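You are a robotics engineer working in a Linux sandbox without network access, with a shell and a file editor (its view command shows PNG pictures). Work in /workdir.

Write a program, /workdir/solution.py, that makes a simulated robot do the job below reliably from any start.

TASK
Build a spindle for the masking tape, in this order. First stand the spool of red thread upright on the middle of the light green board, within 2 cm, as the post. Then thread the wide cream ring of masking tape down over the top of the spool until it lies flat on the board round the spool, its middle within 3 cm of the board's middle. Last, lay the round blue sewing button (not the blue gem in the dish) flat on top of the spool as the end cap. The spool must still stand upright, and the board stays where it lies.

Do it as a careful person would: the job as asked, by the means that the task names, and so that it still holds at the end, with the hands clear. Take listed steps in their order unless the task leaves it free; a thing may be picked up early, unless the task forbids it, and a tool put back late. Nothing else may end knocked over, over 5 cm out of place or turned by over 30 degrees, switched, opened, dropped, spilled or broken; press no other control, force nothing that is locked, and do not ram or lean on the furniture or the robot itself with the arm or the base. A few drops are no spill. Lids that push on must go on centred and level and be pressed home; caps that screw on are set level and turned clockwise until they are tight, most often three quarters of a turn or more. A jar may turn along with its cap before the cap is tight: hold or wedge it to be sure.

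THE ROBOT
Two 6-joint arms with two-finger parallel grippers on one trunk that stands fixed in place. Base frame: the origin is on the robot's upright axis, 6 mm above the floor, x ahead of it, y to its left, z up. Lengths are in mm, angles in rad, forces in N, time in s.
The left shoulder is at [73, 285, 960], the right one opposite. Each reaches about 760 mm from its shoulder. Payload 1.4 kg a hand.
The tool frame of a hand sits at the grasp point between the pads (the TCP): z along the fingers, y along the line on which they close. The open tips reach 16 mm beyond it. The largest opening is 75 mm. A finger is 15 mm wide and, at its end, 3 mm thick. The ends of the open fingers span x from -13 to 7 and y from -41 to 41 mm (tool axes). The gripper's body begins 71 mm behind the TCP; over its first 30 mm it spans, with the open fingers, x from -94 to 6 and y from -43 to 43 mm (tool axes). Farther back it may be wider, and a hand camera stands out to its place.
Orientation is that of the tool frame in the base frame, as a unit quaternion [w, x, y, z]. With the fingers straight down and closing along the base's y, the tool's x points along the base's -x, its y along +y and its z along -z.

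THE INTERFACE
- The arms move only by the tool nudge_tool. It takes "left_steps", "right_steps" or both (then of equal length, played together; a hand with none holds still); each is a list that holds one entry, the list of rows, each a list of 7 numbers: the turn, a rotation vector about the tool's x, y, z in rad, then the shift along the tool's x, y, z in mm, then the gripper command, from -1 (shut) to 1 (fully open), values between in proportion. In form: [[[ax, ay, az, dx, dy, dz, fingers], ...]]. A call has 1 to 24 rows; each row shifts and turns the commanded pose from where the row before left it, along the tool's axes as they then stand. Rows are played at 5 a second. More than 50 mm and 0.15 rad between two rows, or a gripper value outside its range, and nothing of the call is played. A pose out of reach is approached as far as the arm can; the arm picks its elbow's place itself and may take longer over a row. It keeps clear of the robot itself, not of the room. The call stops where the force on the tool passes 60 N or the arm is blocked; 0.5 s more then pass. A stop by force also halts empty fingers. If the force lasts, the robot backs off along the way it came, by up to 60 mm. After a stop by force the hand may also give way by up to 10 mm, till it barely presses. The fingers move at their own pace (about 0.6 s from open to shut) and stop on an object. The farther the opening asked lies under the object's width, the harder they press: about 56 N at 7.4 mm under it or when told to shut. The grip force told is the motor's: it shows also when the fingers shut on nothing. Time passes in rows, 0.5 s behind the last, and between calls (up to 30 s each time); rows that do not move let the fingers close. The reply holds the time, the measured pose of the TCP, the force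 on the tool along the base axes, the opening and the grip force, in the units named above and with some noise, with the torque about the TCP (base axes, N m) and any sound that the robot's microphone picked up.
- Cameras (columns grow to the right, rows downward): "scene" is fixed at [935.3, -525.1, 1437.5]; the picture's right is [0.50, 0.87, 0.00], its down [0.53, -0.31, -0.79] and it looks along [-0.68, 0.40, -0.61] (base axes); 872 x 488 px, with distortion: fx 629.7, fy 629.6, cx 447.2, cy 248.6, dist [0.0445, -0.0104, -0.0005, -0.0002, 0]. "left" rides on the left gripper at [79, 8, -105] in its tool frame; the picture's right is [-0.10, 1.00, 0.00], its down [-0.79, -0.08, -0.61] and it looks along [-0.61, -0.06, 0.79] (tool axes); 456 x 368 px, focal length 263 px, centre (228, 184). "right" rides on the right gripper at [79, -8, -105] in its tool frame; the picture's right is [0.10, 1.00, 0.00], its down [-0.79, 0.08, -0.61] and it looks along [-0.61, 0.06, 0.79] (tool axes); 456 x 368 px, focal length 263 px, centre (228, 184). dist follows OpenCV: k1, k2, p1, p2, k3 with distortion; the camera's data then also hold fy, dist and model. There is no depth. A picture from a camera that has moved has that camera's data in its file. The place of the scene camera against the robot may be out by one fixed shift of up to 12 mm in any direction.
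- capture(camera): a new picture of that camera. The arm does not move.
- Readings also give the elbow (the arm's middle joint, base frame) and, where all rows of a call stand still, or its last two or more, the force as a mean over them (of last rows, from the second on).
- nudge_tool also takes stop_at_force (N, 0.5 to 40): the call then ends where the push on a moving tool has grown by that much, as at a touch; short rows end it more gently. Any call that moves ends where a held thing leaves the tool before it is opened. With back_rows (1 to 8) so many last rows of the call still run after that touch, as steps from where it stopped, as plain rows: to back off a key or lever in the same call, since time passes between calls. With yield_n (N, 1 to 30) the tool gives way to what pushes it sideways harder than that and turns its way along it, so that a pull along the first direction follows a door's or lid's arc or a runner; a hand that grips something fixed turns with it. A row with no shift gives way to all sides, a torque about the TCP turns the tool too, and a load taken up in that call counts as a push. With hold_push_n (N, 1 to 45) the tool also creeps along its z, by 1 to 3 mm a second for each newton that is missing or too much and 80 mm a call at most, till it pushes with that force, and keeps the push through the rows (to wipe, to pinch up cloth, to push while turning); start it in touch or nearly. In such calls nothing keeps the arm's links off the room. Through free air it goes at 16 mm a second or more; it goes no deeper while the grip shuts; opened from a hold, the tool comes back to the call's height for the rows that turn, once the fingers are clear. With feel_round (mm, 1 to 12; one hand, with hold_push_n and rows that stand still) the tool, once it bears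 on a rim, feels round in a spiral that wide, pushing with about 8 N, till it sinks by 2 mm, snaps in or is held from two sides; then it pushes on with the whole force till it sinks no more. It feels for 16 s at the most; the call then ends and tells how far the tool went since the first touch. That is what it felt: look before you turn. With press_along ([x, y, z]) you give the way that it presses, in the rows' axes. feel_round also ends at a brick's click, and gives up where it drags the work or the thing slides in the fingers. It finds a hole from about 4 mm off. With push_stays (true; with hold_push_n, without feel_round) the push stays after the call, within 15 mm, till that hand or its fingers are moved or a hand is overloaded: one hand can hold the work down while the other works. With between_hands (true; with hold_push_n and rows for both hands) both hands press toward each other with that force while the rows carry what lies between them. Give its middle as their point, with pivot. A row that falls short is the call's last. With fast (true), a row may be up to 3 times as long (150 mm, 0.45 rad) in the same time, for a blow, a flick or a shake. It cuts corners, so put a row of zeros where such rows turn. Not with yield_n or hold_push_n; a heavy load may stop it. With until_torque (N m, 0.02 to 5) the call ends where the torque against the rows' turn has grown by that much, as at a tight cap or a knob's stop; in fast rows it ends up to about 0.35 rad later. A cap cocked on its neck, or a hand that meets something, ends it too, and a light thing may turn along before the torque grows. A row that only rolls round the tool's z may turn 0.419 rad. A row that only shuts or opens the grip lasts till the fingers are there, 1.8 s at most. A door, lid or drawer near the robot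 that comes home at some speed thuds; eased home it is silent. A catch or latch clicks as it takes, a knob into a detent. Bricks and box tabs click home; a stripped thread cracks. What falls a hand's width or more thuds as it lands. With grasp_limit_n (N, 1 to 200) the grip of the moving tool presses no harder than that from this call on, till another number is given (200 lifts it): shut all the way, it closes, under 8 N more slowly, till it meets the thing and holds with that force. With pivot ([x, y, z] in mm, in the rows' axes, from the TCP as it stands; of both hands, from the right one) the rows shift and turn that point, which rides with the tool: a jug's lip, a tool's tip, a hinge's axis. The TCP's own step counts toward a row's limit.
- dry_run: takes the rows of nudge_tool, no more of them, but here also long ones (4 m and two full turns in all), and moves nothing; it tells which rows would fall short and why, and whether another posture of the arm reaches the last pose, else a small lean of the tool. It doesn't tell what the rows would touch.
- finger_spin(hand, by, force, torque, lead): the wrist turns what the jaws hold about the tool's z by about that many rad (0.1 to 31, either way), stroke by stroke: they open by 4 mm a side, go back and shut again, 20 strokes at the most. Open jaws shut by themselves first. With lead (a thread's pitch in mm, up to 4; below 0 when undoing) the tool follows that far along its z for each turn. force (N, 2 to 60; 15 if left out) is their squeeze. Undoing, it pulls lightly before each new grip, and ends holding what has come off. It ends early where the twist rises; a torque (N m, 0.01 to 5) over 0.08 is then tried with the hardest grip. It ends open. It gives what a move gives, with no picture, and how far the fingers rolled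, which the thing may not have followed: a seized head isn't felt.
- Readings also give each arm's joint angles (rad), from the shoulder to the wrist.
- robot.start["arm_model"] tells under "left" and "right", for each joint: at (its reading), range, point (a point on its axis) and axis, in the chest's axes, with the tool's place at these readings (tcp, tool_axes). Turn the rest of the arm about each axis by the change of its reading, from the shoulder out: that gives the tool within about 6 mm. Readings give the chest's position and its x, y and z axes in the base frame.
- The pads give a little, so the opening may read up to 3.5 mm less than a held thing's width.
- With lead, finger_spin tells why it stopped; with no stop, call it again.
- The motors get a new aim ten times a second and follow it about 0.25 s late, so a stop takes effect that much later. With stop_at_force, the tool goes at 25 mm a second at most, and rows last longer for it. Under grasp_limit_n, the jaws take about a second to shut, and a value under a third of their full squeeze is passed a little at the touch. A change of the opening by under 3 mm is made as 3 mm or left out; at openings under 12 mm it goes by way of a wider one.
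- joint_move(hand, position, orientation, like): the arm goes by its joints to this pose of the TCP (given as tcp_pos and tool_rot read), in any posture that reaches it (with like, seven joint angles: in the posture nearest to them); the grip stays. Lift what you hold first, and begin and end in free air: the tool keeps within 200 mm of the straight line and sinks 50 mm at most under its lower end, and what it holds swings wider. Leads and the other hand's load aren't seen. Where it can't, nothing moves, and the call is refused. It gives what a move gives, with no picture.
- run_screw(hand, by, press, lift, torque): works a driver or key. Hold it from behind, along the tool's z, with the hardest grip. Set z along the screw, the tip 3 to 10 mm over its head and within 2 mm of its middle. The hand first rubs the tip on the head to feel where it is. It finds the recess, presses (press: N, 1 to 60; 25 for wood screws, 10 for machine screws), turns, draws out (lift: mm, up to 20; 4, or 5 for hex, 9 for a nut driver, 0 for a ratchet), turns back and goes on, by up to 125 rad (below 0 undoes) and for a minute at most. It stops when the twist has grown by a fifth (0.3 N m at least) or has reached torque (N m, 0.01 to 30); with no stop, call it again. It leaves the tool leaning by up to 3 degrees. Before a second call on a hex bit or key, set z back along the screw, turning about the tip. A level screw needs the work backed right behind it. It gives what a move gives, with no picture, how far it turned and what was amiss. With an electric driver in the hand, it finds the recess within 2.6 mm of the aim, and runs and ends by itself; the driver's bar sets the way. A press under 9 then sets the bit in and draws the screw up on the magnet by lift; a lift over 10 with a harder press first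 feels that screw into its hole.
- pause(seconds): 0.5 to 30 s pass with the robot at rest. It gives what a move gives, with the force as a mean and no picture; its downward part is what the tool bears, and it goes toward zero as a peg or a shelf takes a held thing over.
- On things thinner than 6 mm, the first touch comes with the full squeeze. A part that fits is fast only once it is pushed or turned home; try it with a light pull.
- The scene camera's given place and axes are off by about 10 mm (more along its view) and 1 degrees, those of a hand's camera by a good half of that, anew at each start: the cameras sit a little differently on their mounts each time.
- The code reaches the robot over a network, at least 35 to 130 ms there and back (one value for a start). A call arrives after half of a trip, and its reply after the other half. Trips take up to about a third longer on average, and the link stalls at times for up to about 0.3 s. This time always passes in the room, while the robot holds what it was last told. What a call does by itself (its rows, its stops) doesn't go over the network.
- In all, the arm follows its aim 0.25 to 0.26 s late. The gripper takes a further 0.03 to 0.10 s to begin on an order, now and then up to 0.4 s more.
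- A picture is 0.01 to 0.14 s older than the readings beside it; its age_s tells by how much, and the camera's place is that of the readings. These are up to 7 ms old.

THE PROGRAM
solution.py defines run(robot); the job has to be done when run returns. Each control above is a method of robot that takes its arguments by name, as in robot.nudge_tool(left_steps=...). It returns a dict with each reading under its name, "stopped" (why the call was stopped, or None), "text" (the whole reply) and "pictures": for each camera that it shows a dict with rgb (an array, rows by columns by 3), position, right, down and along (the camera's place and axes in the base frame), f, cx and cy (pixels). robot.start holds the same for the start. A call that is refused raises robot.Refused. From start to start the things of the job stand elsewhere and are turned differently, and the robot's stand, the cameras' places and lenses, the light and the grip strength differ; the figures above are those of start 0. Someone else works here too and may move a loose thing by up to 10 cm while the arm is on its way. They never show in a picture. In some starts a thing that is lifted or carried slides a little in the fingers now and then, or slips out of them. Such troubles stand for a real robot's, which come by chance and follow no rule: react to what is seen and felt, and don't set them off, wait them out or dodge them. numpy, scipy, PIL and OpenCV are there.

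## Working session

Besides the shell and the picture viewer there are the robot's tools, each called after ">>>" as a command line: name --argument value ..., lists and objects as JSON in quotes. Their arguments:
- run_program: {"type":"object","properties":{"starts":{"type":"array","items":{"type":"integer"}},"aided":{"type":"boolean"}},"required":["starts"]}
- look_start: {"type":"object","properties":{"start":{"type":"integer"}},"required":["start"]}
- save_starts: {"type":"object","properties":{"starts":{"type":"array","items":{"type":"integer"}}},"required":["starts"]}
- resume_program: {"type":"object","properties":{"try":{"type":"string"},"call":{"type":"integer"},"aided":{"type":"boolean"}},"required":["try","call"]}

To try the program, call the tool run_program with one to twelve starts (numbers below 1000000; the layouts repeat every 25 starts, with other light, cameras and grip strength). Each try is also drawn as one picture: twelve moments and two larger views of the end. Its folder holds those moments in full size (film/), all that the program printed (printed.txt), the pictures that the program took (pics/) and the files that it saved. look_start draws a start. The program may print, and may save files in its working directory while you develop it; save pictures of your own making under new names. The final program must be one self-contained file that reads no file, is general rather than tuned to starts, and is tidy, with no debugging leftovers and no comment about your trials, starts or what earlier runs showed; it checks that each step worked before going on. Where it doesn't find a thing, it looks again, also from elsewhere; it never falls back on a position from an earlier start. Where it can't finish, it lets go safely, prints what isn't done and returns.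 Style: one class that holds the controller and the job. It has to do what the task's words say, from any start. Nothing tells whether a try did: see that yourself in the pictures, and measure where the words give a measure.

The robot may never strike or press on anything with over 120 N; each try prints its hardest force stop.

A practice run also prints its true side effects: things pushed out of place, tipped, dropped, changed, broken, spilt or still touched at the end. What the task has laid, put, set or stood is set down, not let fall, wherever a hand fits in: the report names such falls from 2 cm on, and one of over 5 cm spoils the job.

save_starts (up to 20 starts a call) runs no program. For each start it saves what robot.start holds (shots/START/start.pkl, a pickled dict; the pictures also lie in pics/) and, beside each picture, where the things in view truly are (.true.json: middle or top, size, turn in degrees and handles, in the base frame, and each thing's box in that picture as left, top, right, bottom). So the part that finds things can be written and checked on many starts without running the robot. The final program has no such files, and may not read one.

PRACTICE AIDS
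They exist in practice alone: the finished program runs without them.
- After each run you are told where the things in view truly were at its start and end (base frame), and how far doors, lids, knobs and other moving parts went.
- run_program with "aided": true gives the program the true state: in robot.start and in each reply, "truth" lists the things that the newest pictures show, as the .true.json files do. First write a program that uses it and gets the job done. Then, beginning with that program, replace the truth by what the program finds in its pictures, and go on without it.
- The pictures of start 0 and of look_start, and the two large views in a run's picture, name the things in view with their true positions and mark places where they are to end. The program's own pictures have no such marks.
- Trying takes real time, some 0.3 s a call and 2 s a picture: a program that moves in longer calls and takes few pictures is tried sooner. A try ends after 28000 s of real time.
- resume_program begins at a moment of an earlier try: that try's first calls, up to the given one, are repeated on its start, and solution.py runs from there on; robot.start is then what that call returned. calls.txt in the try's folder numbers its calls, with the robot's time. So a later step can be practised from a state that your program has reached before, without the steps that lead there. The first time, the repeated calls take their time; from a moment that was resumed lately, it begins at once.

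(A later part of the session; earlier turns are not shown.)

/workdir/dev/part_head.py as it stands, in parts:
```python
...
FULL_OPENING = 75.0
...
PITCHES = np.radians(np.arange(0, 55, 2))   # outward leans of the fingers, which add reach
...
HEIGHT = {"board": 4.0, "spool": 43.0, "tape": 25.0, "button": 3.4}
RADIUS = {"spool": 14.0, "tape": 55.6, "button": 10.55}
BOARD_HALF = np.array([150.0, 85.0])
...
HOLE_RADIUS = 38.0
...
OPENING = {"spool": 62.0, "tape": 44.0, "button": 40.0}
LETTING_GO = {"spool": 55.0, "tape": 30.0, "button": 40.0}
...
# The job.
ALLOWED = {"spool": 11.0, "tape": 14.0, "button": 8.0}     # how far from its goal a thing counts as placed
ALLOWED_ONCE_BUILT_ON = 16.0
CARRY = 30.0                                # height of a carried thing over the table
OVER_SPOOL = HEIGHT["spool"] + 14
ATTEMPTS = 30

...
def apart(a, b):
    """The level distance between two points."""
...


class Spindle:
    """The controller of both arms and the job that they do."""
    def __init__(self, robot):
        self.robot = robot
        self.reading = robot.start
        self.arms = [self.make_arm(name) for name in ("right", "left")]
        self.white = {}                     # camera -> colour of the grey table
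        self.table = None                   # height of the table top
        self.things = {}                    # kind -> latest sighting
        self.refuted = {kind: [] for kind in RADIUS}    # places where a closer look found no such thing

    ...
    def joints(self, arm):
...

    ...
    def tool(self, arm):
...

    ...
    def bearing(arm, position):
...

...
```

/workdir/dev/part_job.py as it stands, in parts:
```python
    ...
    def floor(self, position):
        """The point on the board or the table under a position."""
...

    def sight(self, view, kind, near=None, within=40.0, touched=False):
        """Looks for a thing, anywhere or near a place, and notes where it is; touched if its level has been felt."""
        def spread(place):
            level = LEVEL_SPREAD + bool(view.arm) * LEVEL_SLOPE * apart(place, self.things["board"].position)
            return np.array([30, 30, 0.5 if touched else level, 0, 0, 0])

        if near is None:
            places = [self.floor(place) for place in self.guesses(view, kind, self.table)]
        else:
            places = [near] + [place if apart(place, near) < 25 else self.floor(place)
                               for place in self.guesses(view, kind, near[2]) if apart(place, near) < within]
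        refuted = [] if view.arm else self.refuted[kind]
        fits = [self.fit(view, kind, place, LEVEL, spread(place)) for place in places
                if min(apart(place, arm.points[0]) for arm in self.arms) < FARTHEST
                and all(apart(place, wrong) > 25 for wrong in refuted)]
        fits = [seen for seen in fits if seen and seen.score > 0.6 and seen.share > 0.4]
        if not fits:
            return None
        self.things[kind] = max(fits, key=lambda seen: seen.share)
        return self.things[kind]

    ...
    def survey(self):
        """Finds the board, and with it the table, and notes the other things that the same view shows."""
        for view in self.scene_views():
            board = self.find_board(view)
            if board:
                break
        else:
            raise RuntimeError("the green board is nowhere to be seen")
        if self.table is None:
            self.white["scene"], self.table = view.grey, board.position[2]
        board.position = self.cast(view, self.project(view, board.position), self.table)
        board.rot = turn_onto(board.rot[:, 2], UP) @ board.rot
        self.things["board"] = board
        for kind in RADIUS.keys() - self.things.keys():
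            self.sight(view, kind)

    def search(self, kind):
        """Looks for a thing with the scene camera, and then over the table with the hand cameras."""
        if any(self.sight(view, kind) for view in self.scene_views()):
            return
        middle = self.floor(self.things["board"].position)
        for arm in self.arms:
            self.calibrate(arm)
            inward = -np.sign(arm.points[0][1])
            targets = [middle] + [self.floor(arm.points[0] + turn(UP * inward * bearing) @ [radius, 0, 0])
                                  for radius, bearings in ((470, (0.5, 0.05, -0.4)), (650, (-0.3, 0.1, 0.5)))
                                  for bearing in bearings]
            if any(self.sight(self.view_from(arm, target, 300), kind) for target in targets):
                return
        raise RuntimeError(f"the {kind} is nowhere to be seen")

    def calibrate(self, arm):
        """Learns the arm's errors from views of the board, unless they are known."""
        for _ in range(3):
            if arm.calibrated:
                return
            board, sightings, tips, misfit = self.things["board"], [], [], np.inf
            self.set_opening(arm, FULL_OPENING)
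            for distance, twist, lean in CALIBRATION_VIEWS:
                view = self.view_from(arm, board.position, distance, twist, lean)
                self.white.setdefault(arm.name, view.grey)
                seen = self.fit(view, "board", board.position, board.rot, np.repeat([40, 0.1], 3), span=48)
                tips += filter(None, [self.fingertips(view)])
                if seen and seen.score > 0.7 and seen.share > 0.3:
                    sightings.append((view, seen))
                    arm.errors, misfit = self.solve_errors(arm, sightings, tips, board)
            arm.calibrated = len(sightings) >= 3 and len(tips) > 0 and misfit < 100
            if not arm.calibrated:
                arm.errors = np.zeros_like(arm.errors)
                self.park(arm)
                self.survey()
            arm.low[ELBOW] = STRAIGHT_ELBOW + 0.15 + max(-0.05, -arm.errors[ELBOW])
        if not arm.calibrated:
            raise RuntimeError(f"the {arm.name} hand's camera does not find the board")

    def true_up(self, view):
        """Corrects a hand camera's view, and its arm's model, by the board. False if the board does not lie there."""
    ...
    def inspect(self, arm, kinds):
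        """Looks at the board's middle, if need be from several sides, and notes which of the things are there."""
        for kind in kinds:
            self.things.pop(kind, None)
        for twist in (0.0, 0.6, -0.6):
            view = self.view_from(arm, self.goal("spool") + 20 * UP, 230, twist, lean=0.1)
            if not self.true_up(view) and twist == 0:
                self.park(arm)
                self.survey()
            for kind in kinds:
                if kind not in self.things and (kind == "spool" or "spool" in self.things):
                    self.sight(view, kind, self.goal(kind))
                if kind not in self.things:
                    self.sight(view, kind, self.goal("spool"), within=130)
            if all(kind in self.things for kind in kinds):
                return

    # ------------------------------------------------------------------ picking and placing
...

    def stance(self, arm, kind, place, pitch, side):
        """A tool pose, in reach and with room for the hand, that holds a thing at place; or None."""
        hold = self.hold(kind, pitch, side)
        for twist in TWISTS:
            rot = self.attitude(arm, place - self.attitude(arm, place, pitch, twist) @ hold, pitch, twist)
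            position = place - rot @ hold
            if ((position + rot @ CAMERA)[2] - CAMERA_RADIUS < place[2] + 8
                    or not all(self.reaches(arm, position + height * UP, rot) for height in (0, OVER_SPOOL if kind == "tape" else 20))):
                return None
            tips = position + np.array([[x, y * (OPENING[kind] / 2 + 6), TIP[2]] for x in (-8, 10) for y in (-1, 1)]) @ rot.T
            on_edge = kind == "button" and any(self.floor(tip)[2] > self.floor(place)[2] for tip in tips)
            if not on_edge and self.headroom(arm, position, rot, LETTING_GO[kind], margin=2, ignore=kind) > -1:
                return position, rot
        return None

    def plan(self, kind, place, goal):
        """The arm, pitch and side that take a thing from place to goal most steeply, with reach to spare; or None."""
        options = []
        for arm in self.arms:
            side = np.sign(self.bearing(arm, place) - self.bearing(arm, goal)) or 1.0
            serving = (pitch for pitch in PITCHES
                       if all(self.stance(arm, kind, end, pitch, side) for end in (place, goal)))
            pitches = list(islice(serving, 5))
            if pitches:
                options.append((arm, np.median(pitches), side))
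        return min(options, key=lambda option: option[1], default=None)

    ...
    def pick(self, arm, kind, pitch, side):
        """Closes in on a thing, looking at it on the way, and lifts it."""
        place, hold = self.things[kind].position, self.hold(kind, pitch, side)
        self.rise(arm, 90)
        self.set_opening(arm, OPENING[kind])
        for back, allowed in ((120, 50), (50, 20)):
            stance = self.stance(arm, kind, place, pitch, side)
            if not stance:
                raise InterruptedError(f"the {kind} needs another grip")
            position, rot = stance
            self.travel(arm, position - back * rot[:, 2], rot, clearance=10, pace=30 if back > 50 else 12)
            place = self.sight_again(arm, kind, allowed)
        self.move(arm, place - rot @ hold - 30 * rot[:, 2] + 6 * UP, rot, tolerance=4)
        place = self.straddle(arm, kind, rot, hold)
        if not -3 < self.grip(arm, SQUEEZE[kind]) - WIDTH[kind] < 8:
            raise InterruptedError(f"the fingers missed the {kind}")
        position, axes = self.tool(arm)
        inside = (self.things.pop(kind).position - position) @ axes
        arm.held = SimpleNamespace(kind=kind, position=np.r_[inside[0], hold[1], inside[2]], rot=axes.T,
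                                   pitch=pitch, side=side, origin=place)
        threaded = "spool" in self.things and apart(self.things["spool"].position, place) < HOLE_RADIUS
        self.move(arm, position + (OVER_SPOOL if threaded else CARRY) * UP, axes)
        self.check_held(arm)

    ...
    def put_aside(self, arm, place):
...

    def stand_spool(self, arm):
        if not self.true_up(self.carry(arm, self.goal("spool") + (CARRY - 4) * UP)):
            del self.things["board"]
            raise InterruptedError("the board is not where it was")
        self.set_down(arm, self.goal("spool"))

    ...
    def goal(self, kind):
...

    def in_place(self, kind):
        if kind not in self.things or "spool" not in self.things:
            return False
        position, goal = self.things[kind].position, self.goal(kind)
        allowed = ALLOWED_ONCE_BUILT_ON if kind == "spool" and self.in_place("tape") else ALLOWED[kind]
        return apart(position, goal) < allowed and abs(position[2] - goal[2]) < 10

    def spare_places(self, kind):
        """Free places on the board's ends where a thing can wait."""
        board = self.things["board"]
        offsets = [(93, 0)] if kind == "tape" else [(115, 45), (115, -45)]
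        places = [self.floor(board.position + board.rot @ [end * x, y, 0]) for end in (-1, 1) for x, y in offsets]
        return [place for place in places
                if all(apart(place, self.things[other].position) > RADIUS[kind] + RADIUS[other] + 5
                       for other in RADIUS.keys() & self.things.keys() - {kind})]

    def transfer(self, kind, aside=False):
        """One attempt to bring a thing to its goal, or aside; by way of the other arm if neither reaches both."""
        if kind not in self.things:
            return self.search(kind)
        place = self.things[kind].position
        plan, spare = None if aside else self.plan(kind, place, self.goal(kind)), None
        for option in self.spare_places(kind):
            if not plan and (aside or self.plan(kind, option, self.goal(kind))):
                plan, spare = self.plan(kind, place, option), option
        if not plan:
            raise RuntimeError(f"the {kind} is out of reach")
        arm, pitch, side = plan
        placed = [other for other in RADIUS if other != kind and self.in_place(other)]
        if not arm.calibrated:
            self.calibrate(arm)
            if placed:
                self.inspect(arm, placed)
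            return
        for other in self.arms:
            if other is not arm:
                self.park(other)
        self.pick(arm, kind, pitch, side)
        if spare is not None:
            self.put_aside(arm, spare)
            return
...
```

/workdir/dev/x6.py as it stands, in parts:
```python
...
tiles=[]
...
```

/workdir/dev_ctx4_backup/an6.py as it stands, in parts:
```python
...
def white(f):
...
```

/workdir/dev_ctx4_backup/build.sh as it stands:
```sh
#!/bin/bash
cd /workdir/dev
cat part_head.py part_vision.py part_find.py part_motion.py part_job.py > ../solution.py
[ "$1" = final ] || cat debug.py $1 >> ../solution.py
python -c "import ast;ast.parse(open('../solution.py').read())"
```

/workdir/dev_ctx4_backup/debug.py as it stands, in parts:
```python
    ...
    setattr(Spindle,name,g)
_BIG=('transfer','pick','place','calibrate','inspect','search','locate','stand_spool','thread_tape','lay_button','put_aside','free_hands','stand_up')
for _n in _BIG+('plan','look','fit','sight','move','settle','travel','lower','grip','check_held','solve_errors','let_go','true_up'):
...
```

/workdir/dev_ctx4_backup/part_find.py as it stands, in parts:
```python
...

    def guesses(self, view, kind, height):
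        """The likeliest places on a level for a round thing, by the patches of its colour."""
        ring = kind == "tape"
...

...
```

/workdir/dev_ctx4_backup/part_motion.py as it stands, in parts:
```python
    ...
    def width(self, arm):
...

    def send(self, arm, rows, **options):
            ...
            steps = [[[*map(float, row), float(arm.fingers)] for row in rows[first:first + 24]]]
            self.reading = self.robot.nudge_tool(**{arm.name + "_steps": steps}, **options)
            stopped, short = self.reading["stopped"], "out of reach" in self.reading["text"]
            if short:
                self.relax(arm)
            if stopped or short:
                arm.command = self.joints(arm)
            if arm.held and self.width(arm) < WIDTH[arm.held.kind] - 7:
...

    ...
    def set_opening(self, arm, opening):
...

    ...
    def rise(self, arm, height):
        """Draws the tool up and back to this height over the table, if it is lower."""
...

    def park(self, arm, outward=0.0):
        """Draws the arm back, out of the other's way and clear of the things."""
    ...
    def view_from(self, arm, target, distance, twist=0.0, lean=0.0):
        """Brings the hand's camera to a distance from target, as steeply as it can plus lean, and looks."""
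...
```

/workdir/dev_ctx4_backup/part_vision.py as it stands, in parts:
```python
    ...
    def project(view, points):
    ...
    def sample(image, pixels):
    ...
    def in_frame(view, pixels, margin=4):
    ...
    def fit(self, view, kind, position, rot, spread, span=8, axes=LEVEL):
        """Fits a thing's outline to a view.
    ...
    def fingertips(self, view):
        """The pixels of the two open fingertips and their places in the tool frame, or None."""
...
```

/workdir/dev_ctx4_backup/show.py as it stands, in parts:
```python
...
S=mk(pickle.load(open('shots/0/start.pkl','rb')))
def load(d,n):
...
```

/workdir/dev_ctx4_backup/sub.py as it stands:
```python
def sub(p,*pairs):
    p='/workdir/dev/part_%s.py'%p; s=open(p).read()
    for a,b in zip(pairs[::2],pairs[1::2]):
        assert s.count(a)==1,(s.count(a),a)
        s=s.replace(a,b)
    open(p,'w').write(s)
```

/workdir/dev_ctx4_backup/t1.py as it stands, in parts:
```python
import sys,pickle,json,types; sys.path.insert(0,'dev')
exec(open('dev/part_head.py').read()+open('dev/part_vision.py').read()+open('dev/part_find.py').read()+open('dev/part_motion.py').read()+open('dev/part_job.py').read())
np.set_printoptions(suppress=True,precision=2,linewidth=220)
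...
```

```bash
cd /workdir && python dev/x6.py 016_start31:95:spool 016_start31:95:tape 016_start56:88:spool 016_start56:88:tape >/dev/null; cp /tmp/m.png /tmp/m1.png;  python dev/x6.py 016_start62:113:button 016_start51:94:button 016_start84:123:button 016_start31:117:button
```

```text
016_start62:113:button [(array([474.95, 281.5 , 790.14]), np.float64(0.79)), (array([474.94, 281.5 , 790.14]), np.float64(0.79))]
016_start51:94:button [(array([527.77, 281.35, 794.45]), np.float64(0.87)), (array([527.86, 281.35, 789.91]), np.float64(0.87))]
016_start84:123:button [(array([696.17, 235.73, 791.12]), np.float64(1.0)), (array([696.18, 235.73, 791.12]), np.float64(1.0))]
016_start31:117:button [None, (array([594.61, 397.49, 781.98]), np.float64(1.0))]
```

View /tmp/m1.png

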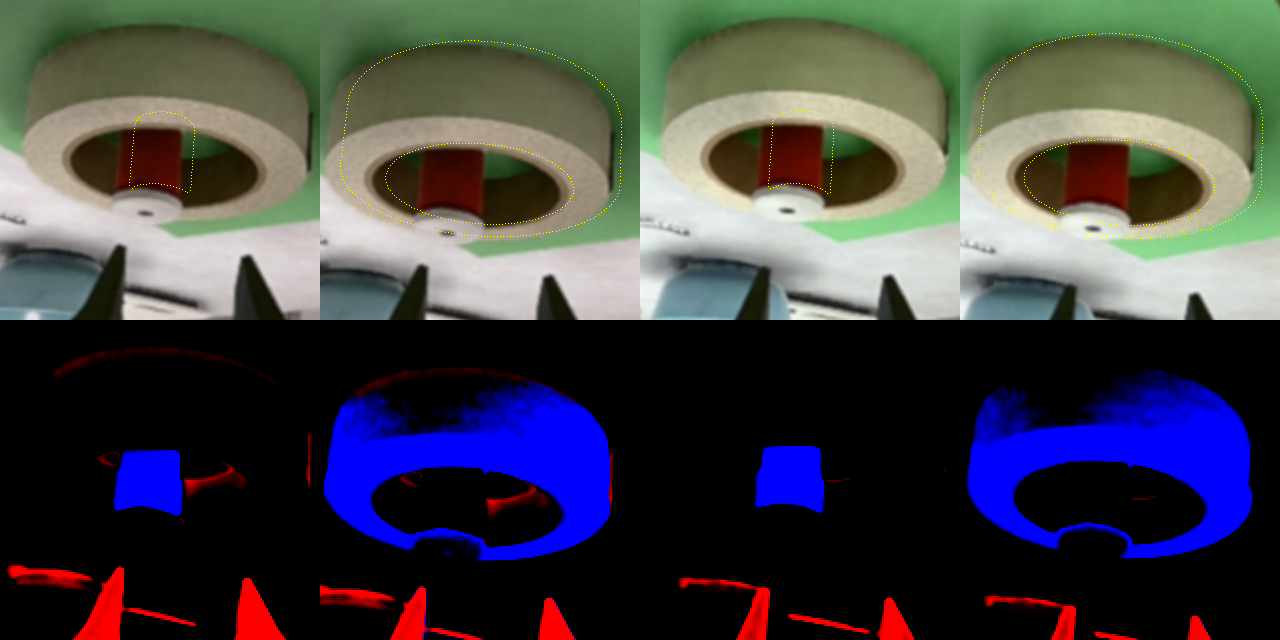

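View /tmp/m.png

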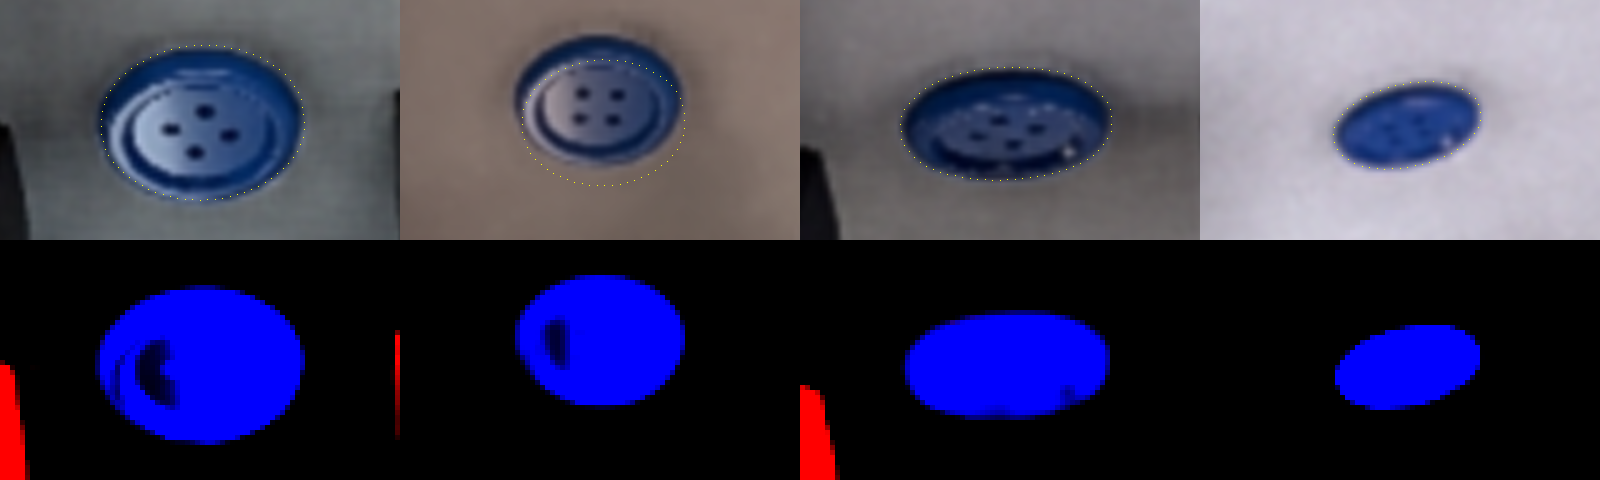

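```bash
cd /workdir && cat > /tmp/e.py <<'EOF'
exec(open('/workdir/dev/sub.py').read())
sub('head',
'''ALLOWED = {"spool": 11.0, "tape": 14.0, "button": 8.0}     # how far from its goal a thing counts as placed
ALLOWED_ONCE_BUILT_ON = 16.0
CARRY = 30.0                                # height of a carried thing over the table
OVER_SPOOL = HEIGHT["spool"] + 14
ATTEMPTS = 30''',
'''STEPS = ["spool", "tape", "button"]
ALLOWED = {"spool": 11.0, "tape": 21.0, "button": 8.0}      # how far off the middle a thing counts as placed
MORE_ONCE_BUILT_ON = 5.0
CARRY = 38.0                                # height of a carried thing over the table, with room for it to slide
OVER_SPOOL = HEIGHT["spool"] + 25
ATTEMPTS = 45''',
'''        self.table = None                   # height of the table top
        self.things = {}                    # kind -> latest sighting
''','''        self.table = -np.inf                # height of the table top, once it is known
        self.things = {}                    # kind -> latest sighting
        self.homes = {}                     # kind -> where it was first picked up
        self.in_the_way = []                # what has to be put aside, the last first
''')
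sub('find',
'''    def guesses(self, view, kind, height):''',
'''    def match_board(self, view):
        """The known board in a view that shows a part of it, from a camera whose pose is only roughly known."""
        board, step = self.things["board"], 5.0
        x, y = np.mgrid[-350:350:step, -350:350:step]
        places = board.position + np.dstack([x, y, 0 * x]) @ board.rot.T
        pixels = self.project(view, places)
        plan = self.sample(view.like["board"] - 0.3 * (1 - view.like["robot"]), pixels) * self.in_frame(view, pixels)
        match = ndimage.uniform_filter(plan, (2 * BOARD_HALF / step).astype(int), mode="constant")
        place = places.reshape(-1, 3)[np.argmax(match - np.hypot(x, y) / 5000)]
        seen = self.fit(view, "board", place, board.rot, np.repeat([40, 0.1], 3), span=48)
        return seen if seen and seen.score > 0.7 and seen.share > 0.3 else None

    def guesses(self, view, kind, height):''')
sub('motion',
'''            self.reading = self.robot.nudge_tool(**{arm.name + "_steps": steps}, **options)
''','''            try:
                self.reading = self.robot.nudge_tool(**{arm.name + "_steps": steps}, **options)
            except self.robot.Refused as refusal:
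                arm.command = self.joints(arm)
                raise InterruptedError(f"a move of the {arm.name} arm was refused") from refusal
''')
sub('job',
'''        fits = [seen for seen in fits if seen and seen.score > 0.6 and seen.share > 0.4]''',
'''        fits = [seen for seen in fits if seen and seen.score > (0.6 if near is None else 0.52) and seen.share > 0.4]''',
'''        if self.table is None:
            self.white["scene"], self.table = view.grey, board.position[2]
''','''        known = self.things.get("board")
        if not known:
            self.white["scene"], self.table = view.grey, board.position[2]
''',
'''        self.things["board"] = board
''','''        if not known or apart(board.position, known.position) > 8 or abs(board.rot[:, 0] @ known.rot[:, 1]) > 0.04:
            self.things = {"board": board}
''',
'''        raise RuntimeError(f"the {kind} is nowhere to be seen")''',
'''        if kind != "button" or kind not in self.homes or not self.in_place("tape"):
            raise RuntimeError(f"the {kind} is nowhere to be seen")
        self.in_the_way = ["button", "tape"]        # the ring can hide a button that has fallen into it''',
'''            board, sightings, tips, misfit = self.things["board"], [], [], np.inf
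''','''            self.survey()
            board, sightings, tips, misfit = self.things["board"], [], [], np.inf
            # Most of an arm's shift is the scene camera's error, which the arms share.
            arm.errors = np.zeros_like(arm.errors)
            arm.errors[9:12] = sum(other.errors[9:12] for other in self.arms if other.calibrated)
''',
'''                seen = self.fit(view, "board", board.position, board.rot, np.repeat([40, 0.1], 3), span=48)
                tips += filter(None, [self.fingertips(view)])
                if seen and seen.score > 0.7 and seen.share > 0.3:
''','''                seen = self.match_board(view)
                tips += filter(None, [self.fingertips(view)])
                if seen:
''',
'''            if not arm.calibrated:
                arm.errors = np.zeros_like(arm.errors)
                self.park(arm)
                self.survey()
''','''            if not arm.calibrated:
                arm.errors = np.zeros_like(arm.errors)
                self.park(arm)
''',
'''            if not self.true_up(view) and twist == 0:
                self.park(arm)
                self.survey()
''','''            if not self.true_up(view) and twist == 0:
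                self.park(arm)
                self.survey()
''',
'''            side = np.sign(self.bearing(arm, place) - self.bearing(arm, goal)) or 1.0
            serving = (pitch for pitch in PITCHES
                       if all(self.stance(arm, kind, end, pitch, side) for end in (place, goal)))
            pitches = list(islice(serving, 5))
            if pitches:
                options.append((arm, np.median(pitches), side))
''','''            usual = np.sign(self.bearing(arm, place) - self.bearing(arm, goal)) or 1.0
            if self.threaded(kind, place):
                usual = np.sign(self.bearing(arm, self.goal("tape")) - self.bearing(arm, place)) or 1.0
            for side in (usual, -usual) if kind == "tape" else (usual,):
                serving = (pitch for pitch in PITCHES
                           if all(self.stance(arm, kind, end, pitch, side) for end in (place, goal)))
                pitches = list(islice(serving, 5))
                if pitches:
                    options.append((arm, pitches[len(pitches) // 2], side))
                    break
''',
'''    def stance(self''','''    def threaded(self, kind, place):
        """Whether this is the ring, lying round the spool."""
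        return kind == "tape" and "spool" in self.things and apart(self.goal("tape"), place) < HOLE_RADIUS

    def stance(self''',
'''        self.set_opening(arm, OPENING[kind])
''','''        threaded = self.threaded(kind, place)
        self.set_opening(arm, (LETTING_GO if threaded else OPENING)[kind])
''',
'''        threaded = "spool" in self.things and apart(self.things["spool"].position, place) < HOLE_RADIUS
''','''        self.homes.setdefault(kind, place)
''',
'''            del self.things["board"]
''','')
s=open('dev/part_job.py').read()
s=s[:s.index("    def in_place(self")]+'''    def in_place(self, kind):
        if kind not in self.things or "spool" not in self.things:
            return False
        position, middle = self.things[kind].position, self.goal("button" if kind == "button" else "spool")
        built_on = any(self.in_place(later) for later in STEPS[STEPS.index(kind) + 1:])
        return (apart(position, middle) < ALLOWED[kind] + built_on * MORE_ONCE_BUILT_ON
                and abs(position[2] - middle[2]) < 10 and (kind != "tape" or self.threaded(kind, position)))

    def neighbours(self, kind, place, distance):
        """The other things that come within a distance of a place, the largest first."""
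        others = sorted(RADIUS.keys() & self.things.keys() - {kind}, key=RADIUS.get, reverse=True)
        return [other for other in others if apart(self.things[other].position, place) < RADIUS[other] + distance]

    def spare_places(self, kind):
        """Free places where a thing can wait: where it came from, and on the board's ends."""
        board = self.things["board"]
        offsets = [(93, 0)] if kind == "tape" else [(115, 45), (115, -45)]
        places = [self.homes[kind]] if kind in self.homes else []
        places += [self.floor(board.position + board.rot @ [end * x, y, 0]) for end in (-1, 1) for x, y in offsets]
        return [place for place in places if not self.neighbours(kind, place, RADIUS[kind] + 5)
                and apart(place, self.things[kind].position) > 30 and apart(place, board.position) > 90]

    def route(self, kind):
        """A plan for moving a thing, and the spare place that it goes to if not to its goal.

        A thing goes to a spare place when it is in the way, or when only the other arm reaches its goal.
        """
        place, aside = self.things[kind].position, kind in self.in_the_way
        plan = not aside and self.plan(kind, place, self.goal(kind))
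        if plan:
            return plan, None
        for spare in self.spare_places(kind):
            plan = self.plan(kind, place, spare)
            if plan and (aside or self.plan(kind, spare, self.goal(kind))):
                return plan, spare
        return None, None

    def transfer(self, kind):
        """Brings a thing to its goal or aside, or else does what has to come first."""
        if kind not in self.things:
            return self.search(kind)
        placed = [other for other in STEPS if other != kind and self.in_place(other)]
        strays = [other for other in self.neighbours(kind, self.goal("spool"), RADIUS["tape"] + 20)
                  if other not in STEPS[:STEPS.index(kind)]]
        if strays and not self.in_the_way:
            return self.in_the_way.append(strays[0])
        plan, spare = self.route(kind)
        if not plan:
            for other in self.neighbours(kind, self.things[kind].position, RADIUS[kind] + 50):
                if other not in self.in_the_way:
                    return self.in_the_way.extend([other] if self.in_the_way else [kind, other])
            raise RuntimeError(f"the {kind} is out of reach")
        arm, pitch, side = plan
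        if not arm.calibrated:
            self.calibrate(arm)
            return self.inspect(arm, placed)
        for other in self.arms:
            if other is not arm:
                self.park(other)
        self.pick(arm, kind, pitch, side)
        if spare is not None:
            self.put_aside(arm, spare)
            del self.in_the_way[-1:]
            return None
        {"spool": self.stand_spool, "tape": self.thread_tape, "button": self.lay_button}[kind](arm)
        return self.inspect(arm, placed + [kind])

    def free_hands(self):
        """Puts back what a hand still holds, and draws empty fingers away from the table."""
        for arm in self.arms:
            if arm.held:
                self.put_aside(arm, arm.held.origin)
            elif self.tool(arm)[0][2] < self.table + 100:
                self.set_opening(arm, np.clip(self.width(arm) + 6 * (arm.fingers == -1), 30, FULL_OPENING))
                self.rise(arm, 110)

    def take_stock(self):
        """At the start and after a setback: frees the hands and sees how things stand."""
        self.free_hands()
        for arm in self.arms:
            if arm.calibrated and apart(self.tool(arm)[0], self.goal("spool")) < 130:
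                self.inspect(arm, [kind for kind in STEPS if kind not in self.things or self.in_place(kind)])
        self.survey()

    def build(self):
        """Works until every thing is in its place. Raises RuntimeError if that can't be done."""
        in_doubt = True
        for _ in range(ATTEMPTS):
            try:
                if in_doubt:
                    self.take_stock()
                    in_doubt = False
                to_do = self.in_the_way[-1:] or [kind for kind in STEPS if not self.in_place(kind)]
                if not to_do:
                    return
                self.transfer(to_do[0])
            except InterruptedError as setback:
                print("Trying again:", setback)
                in_doubt = True
        raise RuntimeError("too many attempts failed")

    def withdraw(self):
        for _ in range(3):
            with suppress(InterruptedError):
                self.free_hands()
                for arm in self.arms:
                    self.park(arm)
                return

    def run(self):
        try:
            self.build()
            outcome = "The spindle is built."
        except RuntimeError as trouble:
            outcome = f"Not placed: {', '.join(kind for kind in STEPS if not self.in_place(kind))} ({trouble})."
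        self.withdraw()
        print(outcome)


def run(robot):
    Spindle(robot).run()
'''
open('dev/part_job.py','w').write(s)
sub('job','''        for twist in (0.0, 0.6, -0.6):
            view = self.view_from(arm, self.goal("spool")''','''        for twist in (0.0, 0.6, -0.6):
            if all(kind in self.things for kind in kinds):
                return
            view = self.view_from(arm, self.goal("spool")''','''                    self.sight(view, kind, self.goal("spool"), within=130)
            if all(kind in self.things for kind in kinds):
                return
''','''                    self.sight(view, kind, self.goal("spool"), within=130)
''')
EOF
python /tmp/e.py && sed -i "s/_BIG=('transfer',/_BIG=('take_stock','survey','transfer',/" dev/debug.py && dev/build.sh && cat > dev/y2.py <<'EOF'
# match_board on all calibration views
__n=__name__; __name__="x"; exec(open("/workdir/dev/v2.py").read()); __name__=__n
for d in sorted(glob.glob('runs/%s_*'%sys.argv[1])):
    ns=[];cal=False
    for l in open(d+'/trace.txt'):
        if 'calibrate(' in l: cal=True
        elif re.search(r't\d+ (transfer|inspect|free_hands)',l): cal=False
        m=re.search(r'look -> view(\d+)',l)
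        if m and cal: ns.append(int(m[1]))
    out=[]
    for n in ns[:10]:
        v,view=load(d,n)
        if not view.arm: continue
        res=[]
        e0=view.eye.copy()
        for off in ([0,0,0],[40,-40,25],[-40,40,-25],[40,40,-25]) if not d.endswith('56') else ([0,0,0],):
            view.eye=e0+off
            f=S.match_board(view); res.append('%.2f'%f.score if f else '----')
        out.append('/'.join(res))
    print(d[-8:],' '.join(out))
EOF
python dev/y2.py 016
```

```text
_start31 0.92/0.89/0.90/0.90 0.99/1.00/0.99/0.99 0.98/0.97/0.98/0.97 0.99/0.99/0.99/0.98 0.94/0.89/0.95/0.89 0.86/0.85/0.86/0.86 0.86/0.88/0.88/0.88 0.86/0.87/0.86/0.84 0.89/0.88/0.88/0.89 0.95/0.95/0.94/0.95
_start33 0.99/0.99/0.99/0.99 1.00/1.00/1.00/1.00 0.98/0.98/0.98/0.98 0.99/0.98/0.99/0.98 0.99/1.00/0.99/0.99
_start39 0.93/0.93/0.93/0.94 0.99/0.99/0.98/0.99 1.00/1.00/1.00/1.00 0.99/0.99/0.99/1.00 0.97/0.97/----/0.97 0.94/0.96/0.95/0.96 0.86/0.86/0.85/0.85 0.94/0.93/0.95/0.96 0.77/0.75/0.79/0.81 0.94/0.94/0.94/0.93
_start51 0.99/0.99/0.99/0.99 0.97/0.98/0.97/0.97 1.00/1.00/0.99/1.00 1.00/1.00/1.00/1.00 0.99/0.99/0.99/0.98 0.89/0.88/0.88/0.89 0.96/0.97/0.96/0.96 0.95/0.93/0.94/0.93 0.90/0.89/0.90/0.90 0.99/0.99/0.97/0.97
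_start56 0.98 0.98 0.98 0.99 0.99 0.95 0.96 0.83 ---- ----
_start57 1.00/1.00/1.00/1.00 1.00/1.00/1.00/1.00 1.00/1.00/1.00/1.00 1.00/1.00/1.00/1.00 0.99/0.99/0.99/1.00 0.91/0.91/0.91/0.91 0.92/0.92/0.92/0.92 0.93/0.90/0.89/0.92 0.87/0.85/0.87/0.88 0.94/0.93/0.94/0.93
_start58 0.95/0.95/0.96/0.95 0.99/1.00/1.00/1.00 0.99/0.98/0.99/0.99 0.99/0.99/0.99/0.99 1.00/1.00/1.00/0.99
_start61 0.98/0.99/0.99/0.99 0.99/0.99/0.99/0.98 0.97/0.98/0.97/0.97 0.98/0.98/0.98/0.98 1.00/0.99/1.00/0.99 1.00/1.00/1.00/1.00 0.99/0.99/1.00/1.00 0.99/0.98/0.99/0.98 0.99/1.00/1.00/0.99 1.00/1.00/1.00/1.00
_start62 1.00/1.00/1.00/1.00 0.96/0.96/0.96/0.97 1.00/1.00/1.00/0.99 1.00/1.00/1.00/1.00 1.00/0.99/0.99/0.99 0.94/0.94/0.94/0.93 0.97/0.97/0.97/0.97 0.93/0.92/0.93/0.94 0.88/0.88/0.89/0.88 0.98/0.98/1.00/1.00
_start64 0.99/1.00/0.99/1.00 1.00/1.00/0.99/1.00 0.99/0.99/0.99/0.99 0.99/1.00/1.00/0.99 0.99/0.99/0.99/0.99 0.99/0.99/0.99/0.99 0.99/1.00/1.00/0.99 0.98/0.98/0.99/0.99 0.87/0.85/0.88/0.87 0.98/0.98/0.99/0.98
_start84 0.98/0.95/0.95/0.96 0.98/0.99/1.00/0.99 1.00/0.99/0.99/0.99 0.99/0.98/0.98/0.98 0.99/0.99/0.98/0.99 0.88/0.88/0.88/0.89 0.92/0.92/0.91/0.91 0.85/0.85/0.85/0.83 0.87/0.87/0.87/0.88 0.92/0.92/0.92/0.92
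6_start9 0.96/0.96/0.95/0.95 0.99/0.98/1.00/0.98 0.97/0.98/0.98/0.98 0.94/0.95/0.96/0.95 0.96/0.97/0.97/0.96 0.89/0.88/0.89/0.89 0.85/0.85/0.88/0.84 0.87/0.86/0.86/0.86 0.90/0.91/0.91/0.91 0.92/0.92/0.92/0.92
```

>>> run_program --starts '[56,61,11,50,52,53,54,55,60,63,81,86]' --aided true

```text
start 56: the program ran to its end; ended at 194 s after 147 calls; force stops 0; side effects: none; picture: runs/017_start56/film.png
truly, at the start (base frame, mm): thread spool middle [722.0, -231.0, 804.0], turned 46.0 degrees; small green backdrop board middle [597.0, 115.0, 785.0], turned -105.0 degrees; masking tape middle [601.0, -281.0, 795.0], turned -166.0 degrees; button middle [618.0, 353.0, 785.0], turned -150.0 degrees
truly, at the end (base frame, mm): thread spool middle [602.0, 121.0, 808.0], turned 96.0 degrees; small green backdrop board middle [597.0, 115.0, 785.0], turned -105.0 degrees; masking tape middle [607.0, 122.0, 799.0], turned -123.0 degrees; button middle [603.0, 120.0, 832.0], turned -173.0 degrees
truly, parts that move: rubber roll turns from 0 (shut) to 360 (open) degrees: 0 at the start, 0 to 0 on the way, 0 at the end; kitchen scale tare button slides from 0 (shut) to 2 (open) mm: -0 at the start, -0 to -0 on the way, -0 at the end
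The spindle is built.
calls 147 real 208

start 61: the program ran to its end; ended at 177 s after 137 calls; force stops 0; side effects: none; picture: runs/017_start61/film.png
truly, at the start (base frame, mm): thread spool middle [583.0, -101.0, 799.0], turned -8.0 degrees; small green backdrop board middle [468.0, 46.0, 780.0], turned -89.0 degrees; masking tape middle [537.0, -315.0, 790.0], turned 2.0 degrees; button middle [409.0, 305.0, 780.0], turned -12.0 degrees; spoon middle [633.0, 49.0, 787.0], turned -81.0 degrees
truly, at the end (base frame, mm): thread spool middle [472.0, 51.0, 803.0], turned 11.0 degrees; small green backdrop board middle [468.0, 46.0, 780.0], turned -89.0 degrees; masking tape middle [469.0, 53.0, 794.0], turned 52.0 degrees; button middle [470.0, 50.0, 827.0], turned -35.0 degrees; soaking bowl middle [695.0, 220.0, 807.0], turned -89.0 degrees
truly, parts that move: kitchen scale tare button slides from 0 (shut) to 2 (open) mm: -0 at the start, -0 to -0 on the way, -0 at the end
Trying again: the button is not where it was
The spindle is built.
calls 137 real 193

start 11: the program ran to its end; ended at 169 s after 130 calls; force stops 0; side effects: none; picture: runs/017_start11/film.png
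truly, at the start (base frame, mm): thread spool middle [583.0, -101.0, 799.0], turned -8.0 degrees; small green backdrop board middle [468.0, 46.0, 780.0], turned -89.0 degrees; masking tape middle [537.0, -315.0, 790.0], turned 2.0 degrees; button middle [409.0, 305.0, 780.0], turned -12.0 degrees; spoon middle [633.0, 49.0, 787.0], turned -81.0 degrees; soaking bowl middle [695.0, 220.0, 807.0], turned -89.0 degrees
truly, at the end (base frame, mm): thread spool middle [468.0, 48.0, 803.0], turned 12.0 degrees; small green backdrop board middle [468.0, 46.0, 780.0], turned -89.0 degrees; masking tape middle [469.0, 54.0, 794.0], turned 46.0 degrees; button middle [469.0, 47.0, 827.0], turned -45.0 degrees; soaking bowl middle [695.0, 220.0, 807.0], turned -89.0 degrees
truly, parts that move: kitchen scale tare button slides from 0 (shut) to 2 (open) mm: -0 at the start, -0 to -0 on the way, -0 at the end
The spindle is built.
calls 130 real 176

start 50: the program ran to its end; ended at 150 s after 109 calls; force stops 0; side effects: none; picture: runs/017_start50/film.png
truly, at the start (base frame, mm): thread spool middle [489.0, -284.0, 795.0], turned -103.0 degrees; small green backdrop board middle [415.0, -32.0, 776.0], turned 91.0 degrees; masking tape middle [388.0, -383.0, 786.0], turned -162.0 degrees; button middle [399.0, 258.0, 776.0], turned -50.0 degrees; spoon middle [635.0, -27.0, 783.0], turned -86.0 degrees; orange tape liner middle [688.0, -434.0, 784.0], its own corners [[636.0, -408.0, 784.0], [636.0, -460.0, 784.0], [741.0, -459.0, 784.0], [740.0, -407.0, 784.0]], 100% lying open; water bead pouch middle [708.0, -320.0, 780.0]; clear phone case middle [702.0, -433.0, 779.0], turned -90.0 degrees
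truly, at the end (base frame, mm): thread spool middle [416.0, -32.0, 799.0], turned -65.0 degrees; small green backdrop board middle [415.0, -32.0, 776.0], turned 91.0 degrees; masking tape middle [411.0, -29.0, 790.0], turned -106.0 degrees; button middle [416.0, -34.0, 823.0], turned -87.0 degrees; water bead pouch middle [708.0, -320.0, 780.0]; orange tape liner middle [688.0, -434.0, 784.0], its own corners [[636.0, -408.0, 784.0], [636.0, -460.0, 784.0], [741.0, -459.0, 784.0], [740.0, -407.0, 784.0]], 100% lying open; spoon middle [635.0, -27.0, 783.0], turned -86.0 degrees
The spindle is built.
calls 109 real 166

start 52: the program ran to its end; ended at 193 s after 152 calls; force stops 0; side effects: none; picture: runs/017_start52/film.png
truly, at the start (base frame, mm): thread spool middle [617.0, -294.0, 798.0], turned -37.0 degrees; small green backdrop board middle [474.0, -9.0, 779.0], turned 82.0 degrees; masking tape middle [445.0, -300.0, 789.0], turned 155.0 degrees; button middle [445.0, 248.0, 778.0], turned 151.0 degrees; spoon middle [618.0, -87.0, 785.0], turned -87.0 degrees
truly, at the end (base frame, mm): thread spool middle [478.0, -6.0, 802.0], turned -3.0 degrees; small green backdrop board middle [474.0, -9.0, 779.0], turned 82.0 degrees; masking tape middle [476.0, -1.0, 793.0], turned -160.0 degrees; button middle [478.0, -7.0, 825.0], turned 122.0 degrees; spoon middle [618.0, -87.0, 785.0], turned -87.0 degrees
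truly, parts that move: kitchen scale tare button slides from 0 (shut) to 2 (open) mm: -0 at the start, -0 to -0 on the way, -0 at the end; rubber roll turns from 0 (shut) to 360 (open) degrees: 0 at the start, 0 to 0 on the way, 0 at the end
Trying again: the tape is not where it was
The spindle is built.
calls 152 real 210

start 53: the program ran to its end; ended at 221 s after 165 calls; force stops 0; side effects: none; picture: runs/017_start53/film.png
truly, at the start (base frame, mm): thread spool middle [670.0, -219.0, 804.0], turned 30.0 degrees; small green backdrop board middle [582.0, 36.0, 784.0], turned -121.0 degrees; masking tape middle [551.0, -293.0, 795.0], turned 41.0 degrees; button middle [516.0, 297.0, 784.0], turned 70.0 degrees
truly, at the end (base frame, mm): thread spool middle [585.0, 34.0, 808.0], turned 55.0 degrees; small green backdrop board middle [582.0, 36.0, 784.0], turned -121.0 degrees; masking tape middle [583.0, 42.0, 799.0], turned 77.0 degrees; button middle [583.0, 35.0, 831.0], turned 43.0 degrees
truly, parts that move: rubber roll turns from 0 (shut) to 360 (open) degrees: 0 at the start, 0 to 0 on the way, 0 at the end; kitchen scale tare button slides from 0 (shut) to 2 (open) mm: -0 at the start, -0 to -0 on the way, -0 at the end
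The spindle is built.
calls 165 real 234

start 54: the program ran to its end; ended at 287 s after 210 calls; force stops 0; side effects: none; picture: runs/017_start54/film.png
truly, at the start (base frame, mm): thread spool middle [705.0, -81.0, 792.0], turned 138.0 degrees; small green backdrop board middle [450.0, 51.0, 773.0], turned 125.0 degrees; masking tape middle [529.0, -316.0, 783.0], turned 89.0 degrees; button middle [384.0, 384.0, 773.0], turned 158.0 degrees; spoon middle [658.0, 70.0, 780.0], turned -76.0 degrees; soaking bowl middle [705.0, 246.0, 800.0], turned -84.0 degrees
truly, at the end (base frame, mm): thread spool middle [450.0, 52.0, 796.0], turned 169.0 degrees; small green backdrop board middle [450.0, 51.0, 773.0], turned 125.0 degrees; masking tape middle [450.0, 60.0, 787.0], turned 135.0 degrees; button middle [449.0, 52.0, 820.0], turned 110.0 degrees; soaking bowl middle [705.0, 246.0, 800.0], turned -84.0 degrees
truly, parts that move: rubber roll turns from 0 (shut) to 360 (open) degrees: 0 at the start, 0 to 0 on the way, 0 at the end; kitchen scale tare button slides from 0 (shut) to 2 (open) mm: -0 at the start, -0 to -0 on the way, -0 at the end
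Trying again: the spool is not where it was
Trying again: the board is not where it was
Trying again: the spool is not where it was
Trying again: the board is not where it was
The spindle is built.
calls 210 real 311

start 55: the program ran to its end; ended at 160 s after 120 calls; force stops 0; side effects: none; picture: runs/017_start55/film.png
truly, at the start (base frame, mm): thread spool middle [606.0, -303.0, 801.0], turned 48.0 degrees; small green backdrop board middle [442.0, -9.0, 782.0], turned 105.0 degrees; masking tape middle [441.0, -426.0, 792.0], turned 150.0 degrees; button middle [337.0, 279.0, 782.0], turned -80.0 degrees
truly, at the end (base frame, mm): thread spool middle [446.0, -5.0, 805.0], turned 86.0 degrees; small green backdrop board middle [442.0, -9.0, 782.0], turned 105.0 degrees; masking tape middle [445.0, 3.0, 796.0], turned -143.0 degrees; button middle [447.0, -7.0, 829.0], turned -114.0 degrees
truly, parts that move: rubber roll turns from 0 (shut) to 360 (open) degrees: 0 at the start, 0 to 0 on the way, 0 at the end; kitchen scale tare button slides from 0 (shut) to 2 (open) mm: -0 at the start, -0 to -0 on the way, -0 at the end
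Trying again: the tape is not where it was
The spindle is built.
calls 120 real 178

start 60: the program ran to its end; ended at 190 s after 150 calls; force stops 0; side effects: none; picture: runs/017_start60/film.png
truly, at the start (base frame, mm): thread spool middle [520.0, -152.0, 793.0], turned -61.0 degrees; small green backdrop board middle [460.0, 37.0, 773.0], turned -92.0 degrees; masking tape middle [481.0, -266.0, 784.0], turned 103.0 degrees; button middle [466.0, 239.0, 773.0], turned 18.0 degrees; spoon middle [625.0, 31.0, 780.0], turned -84.0 degrees; soaking bowl middle [696.0, 198.0, 801.0], turned -92.0 degrees
truly, at the end (base frame, mm): thread spool middle [461.0, 40.0, 797.0], turned -41.0 degrees; small green backdrop board middle [460.0, 37.0, 773.0], turned -92.0 degrees; masking tape middle [459.0, 45.0, 788.0], turned 149.0 degrees; button middle [461.0, 38.0, 820.0], turned -8.0 degrees; soaking bowl middle [696.0, 198.0, 801.0], turned -92.0 degrees
truly, parts that move: kitchen scale tare button slides from 0 (shut) to 2 (open) mm: -0 at the start, -0 to -0 on the way, -0 at the end
Trying again: the fingers missed the button
The spindle is built.
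calls 150 real 200

start 63: the program ran to its end; ended at 170 s after 122 calls; force stops 0; side effects: none; picture: runs/017_start63/film.png
truly, at the start (base frame, mm): thread spool middle [571.0, -194.0, 800.0], turned -131.0 degrees; small green backdrop board middle [431.0, 89.0, 780.0], turned 105.0 degrees; masking tape middle [425.0, -274.0, 791.0], turned -123.0 degrees; button middle [353.0, 316.0, 780.0], turned 46.0 degrees; spoon middle [616.0, 52.0, 787.0], turned -80.0 degrees; water bead pouch middle [719.0, -226.0, 784.0]; orange tape liner middle [712.0, -341.0, 789.0], its own corners [[657.0, -322.0, 789.0], [663.0, -373.0, 789.0], [766.0, -361.0, 789.0], [761.0, -310.0, 789.0]], 100% lying open
truly, at the end (base frame, mm): thread spool middle [434.0, 91.0, 804.0], turned -96.0 degrees; small green backdrop board middle [431.0, 89.0, 780.0], turned 105.0 degrees; masking tape middle [432.0, 96.0, 795.0], turned -75.0 degrees; button middle [433.0, 90.0, 827.0], turned 11.0 degrees; soaking bowl middle [675.0, 224.0, 808.0], turned -88.0 degrees
truly, parts that move: kitchen scale tare button slides from 0 (shut) to 2 (open) mm: -0 at the start, -0 to -0 on the way, -0 at the end; rubber roll turns from 0 (shut) to 360 (open) degrees: 0 at the start, 0 to 0 on the way, 0 at the end
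Trying again: the tape is not where it was
The spindle is built.
calls 122 real 183

start 81: the program ran to its end; ended at 180 s after 132 calls; force stops 0; side effects: none; picture: runs/017_start81/film.png
truly, at the start (base frame, mm): thread spool middle [722.0, -231.0, 804.0], turned 46.0 degrees; small green backdrop board middle [597.0, 115.0, 785.0], turned -105.0 degrees; masking tape middle [601.0, -281.0, 795.0], turned -166.0 degrees; button middle [618.0, 353.0, 785.0], turned -150.0 degrees
truly, at the end (base frame, mm): thread spool middle [592.0, 113.0, 808.0], turned 98.0 degrees; small green backdrop board middle [597.0, 115.0, 785.0], turned -105.0 degrees; masking tape middle [591.0, 117.0, 799.0], turned -128.0 degrees; button middle [594.0, 111.0, 832.0], turned -176.0 degrees
truly, parts that move: rubber roll turns from 0 (shut) to 360 (open) degrees: 0 at the start, 0 to 0 on the way, 0 at the end; kitchen scale tare button slides from 0 (shut) to 2 (open) mm: -0 at the start, -0 to -0 on the way, -0 at the end
The spindle is built.
calls 132 real 186

start 86: the program ran to its end; ended at 150 s after 112 calls; force stops 0; side effects: none; picture: runs/017_start86/film.png
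truly, at the start (base frame, mm): thread spool middle [583.0, -101.0, 799.0], turned -8.0 degrees; small green backdrop board middle [468.0, 46.0, 780.0], turned -89.0 degrees; masking tape middle [537.0, -315.0, 790.0], turned 2.0 degrees; button middle [409.0, 305.0, 780.0], turned -12.0 degrees; spoon middle [633.0, 49.0, 787.0], turned -81.0 degrees; soaking bowl middle [695.0, 220.0, 807.0], turned -89.0 degrees
truly, at the end (base frame, mm): thread spool middle [473.0, 50.0, 803.0], turned 11.0 degrees; small green backdrop board middle [468.0, 46.0, 780.0], turned -89.0 degrees; masking tape middle [470.0, 53.0, 794.0], turned 38.0 degrees; button middle [472.0, 50.0, 827.0], turned -46.0 degrees; soaking bowl middle [695.0, 220.0, 807.0], turned -89.0 degrees
truly, parts that move: kitchen scale tare button slides from 0 (shut) to 2 (open) mm: -0 at the start, -0 to -0 on the way, -0 at the end
The spindle is built.
calls 112 real 171
```

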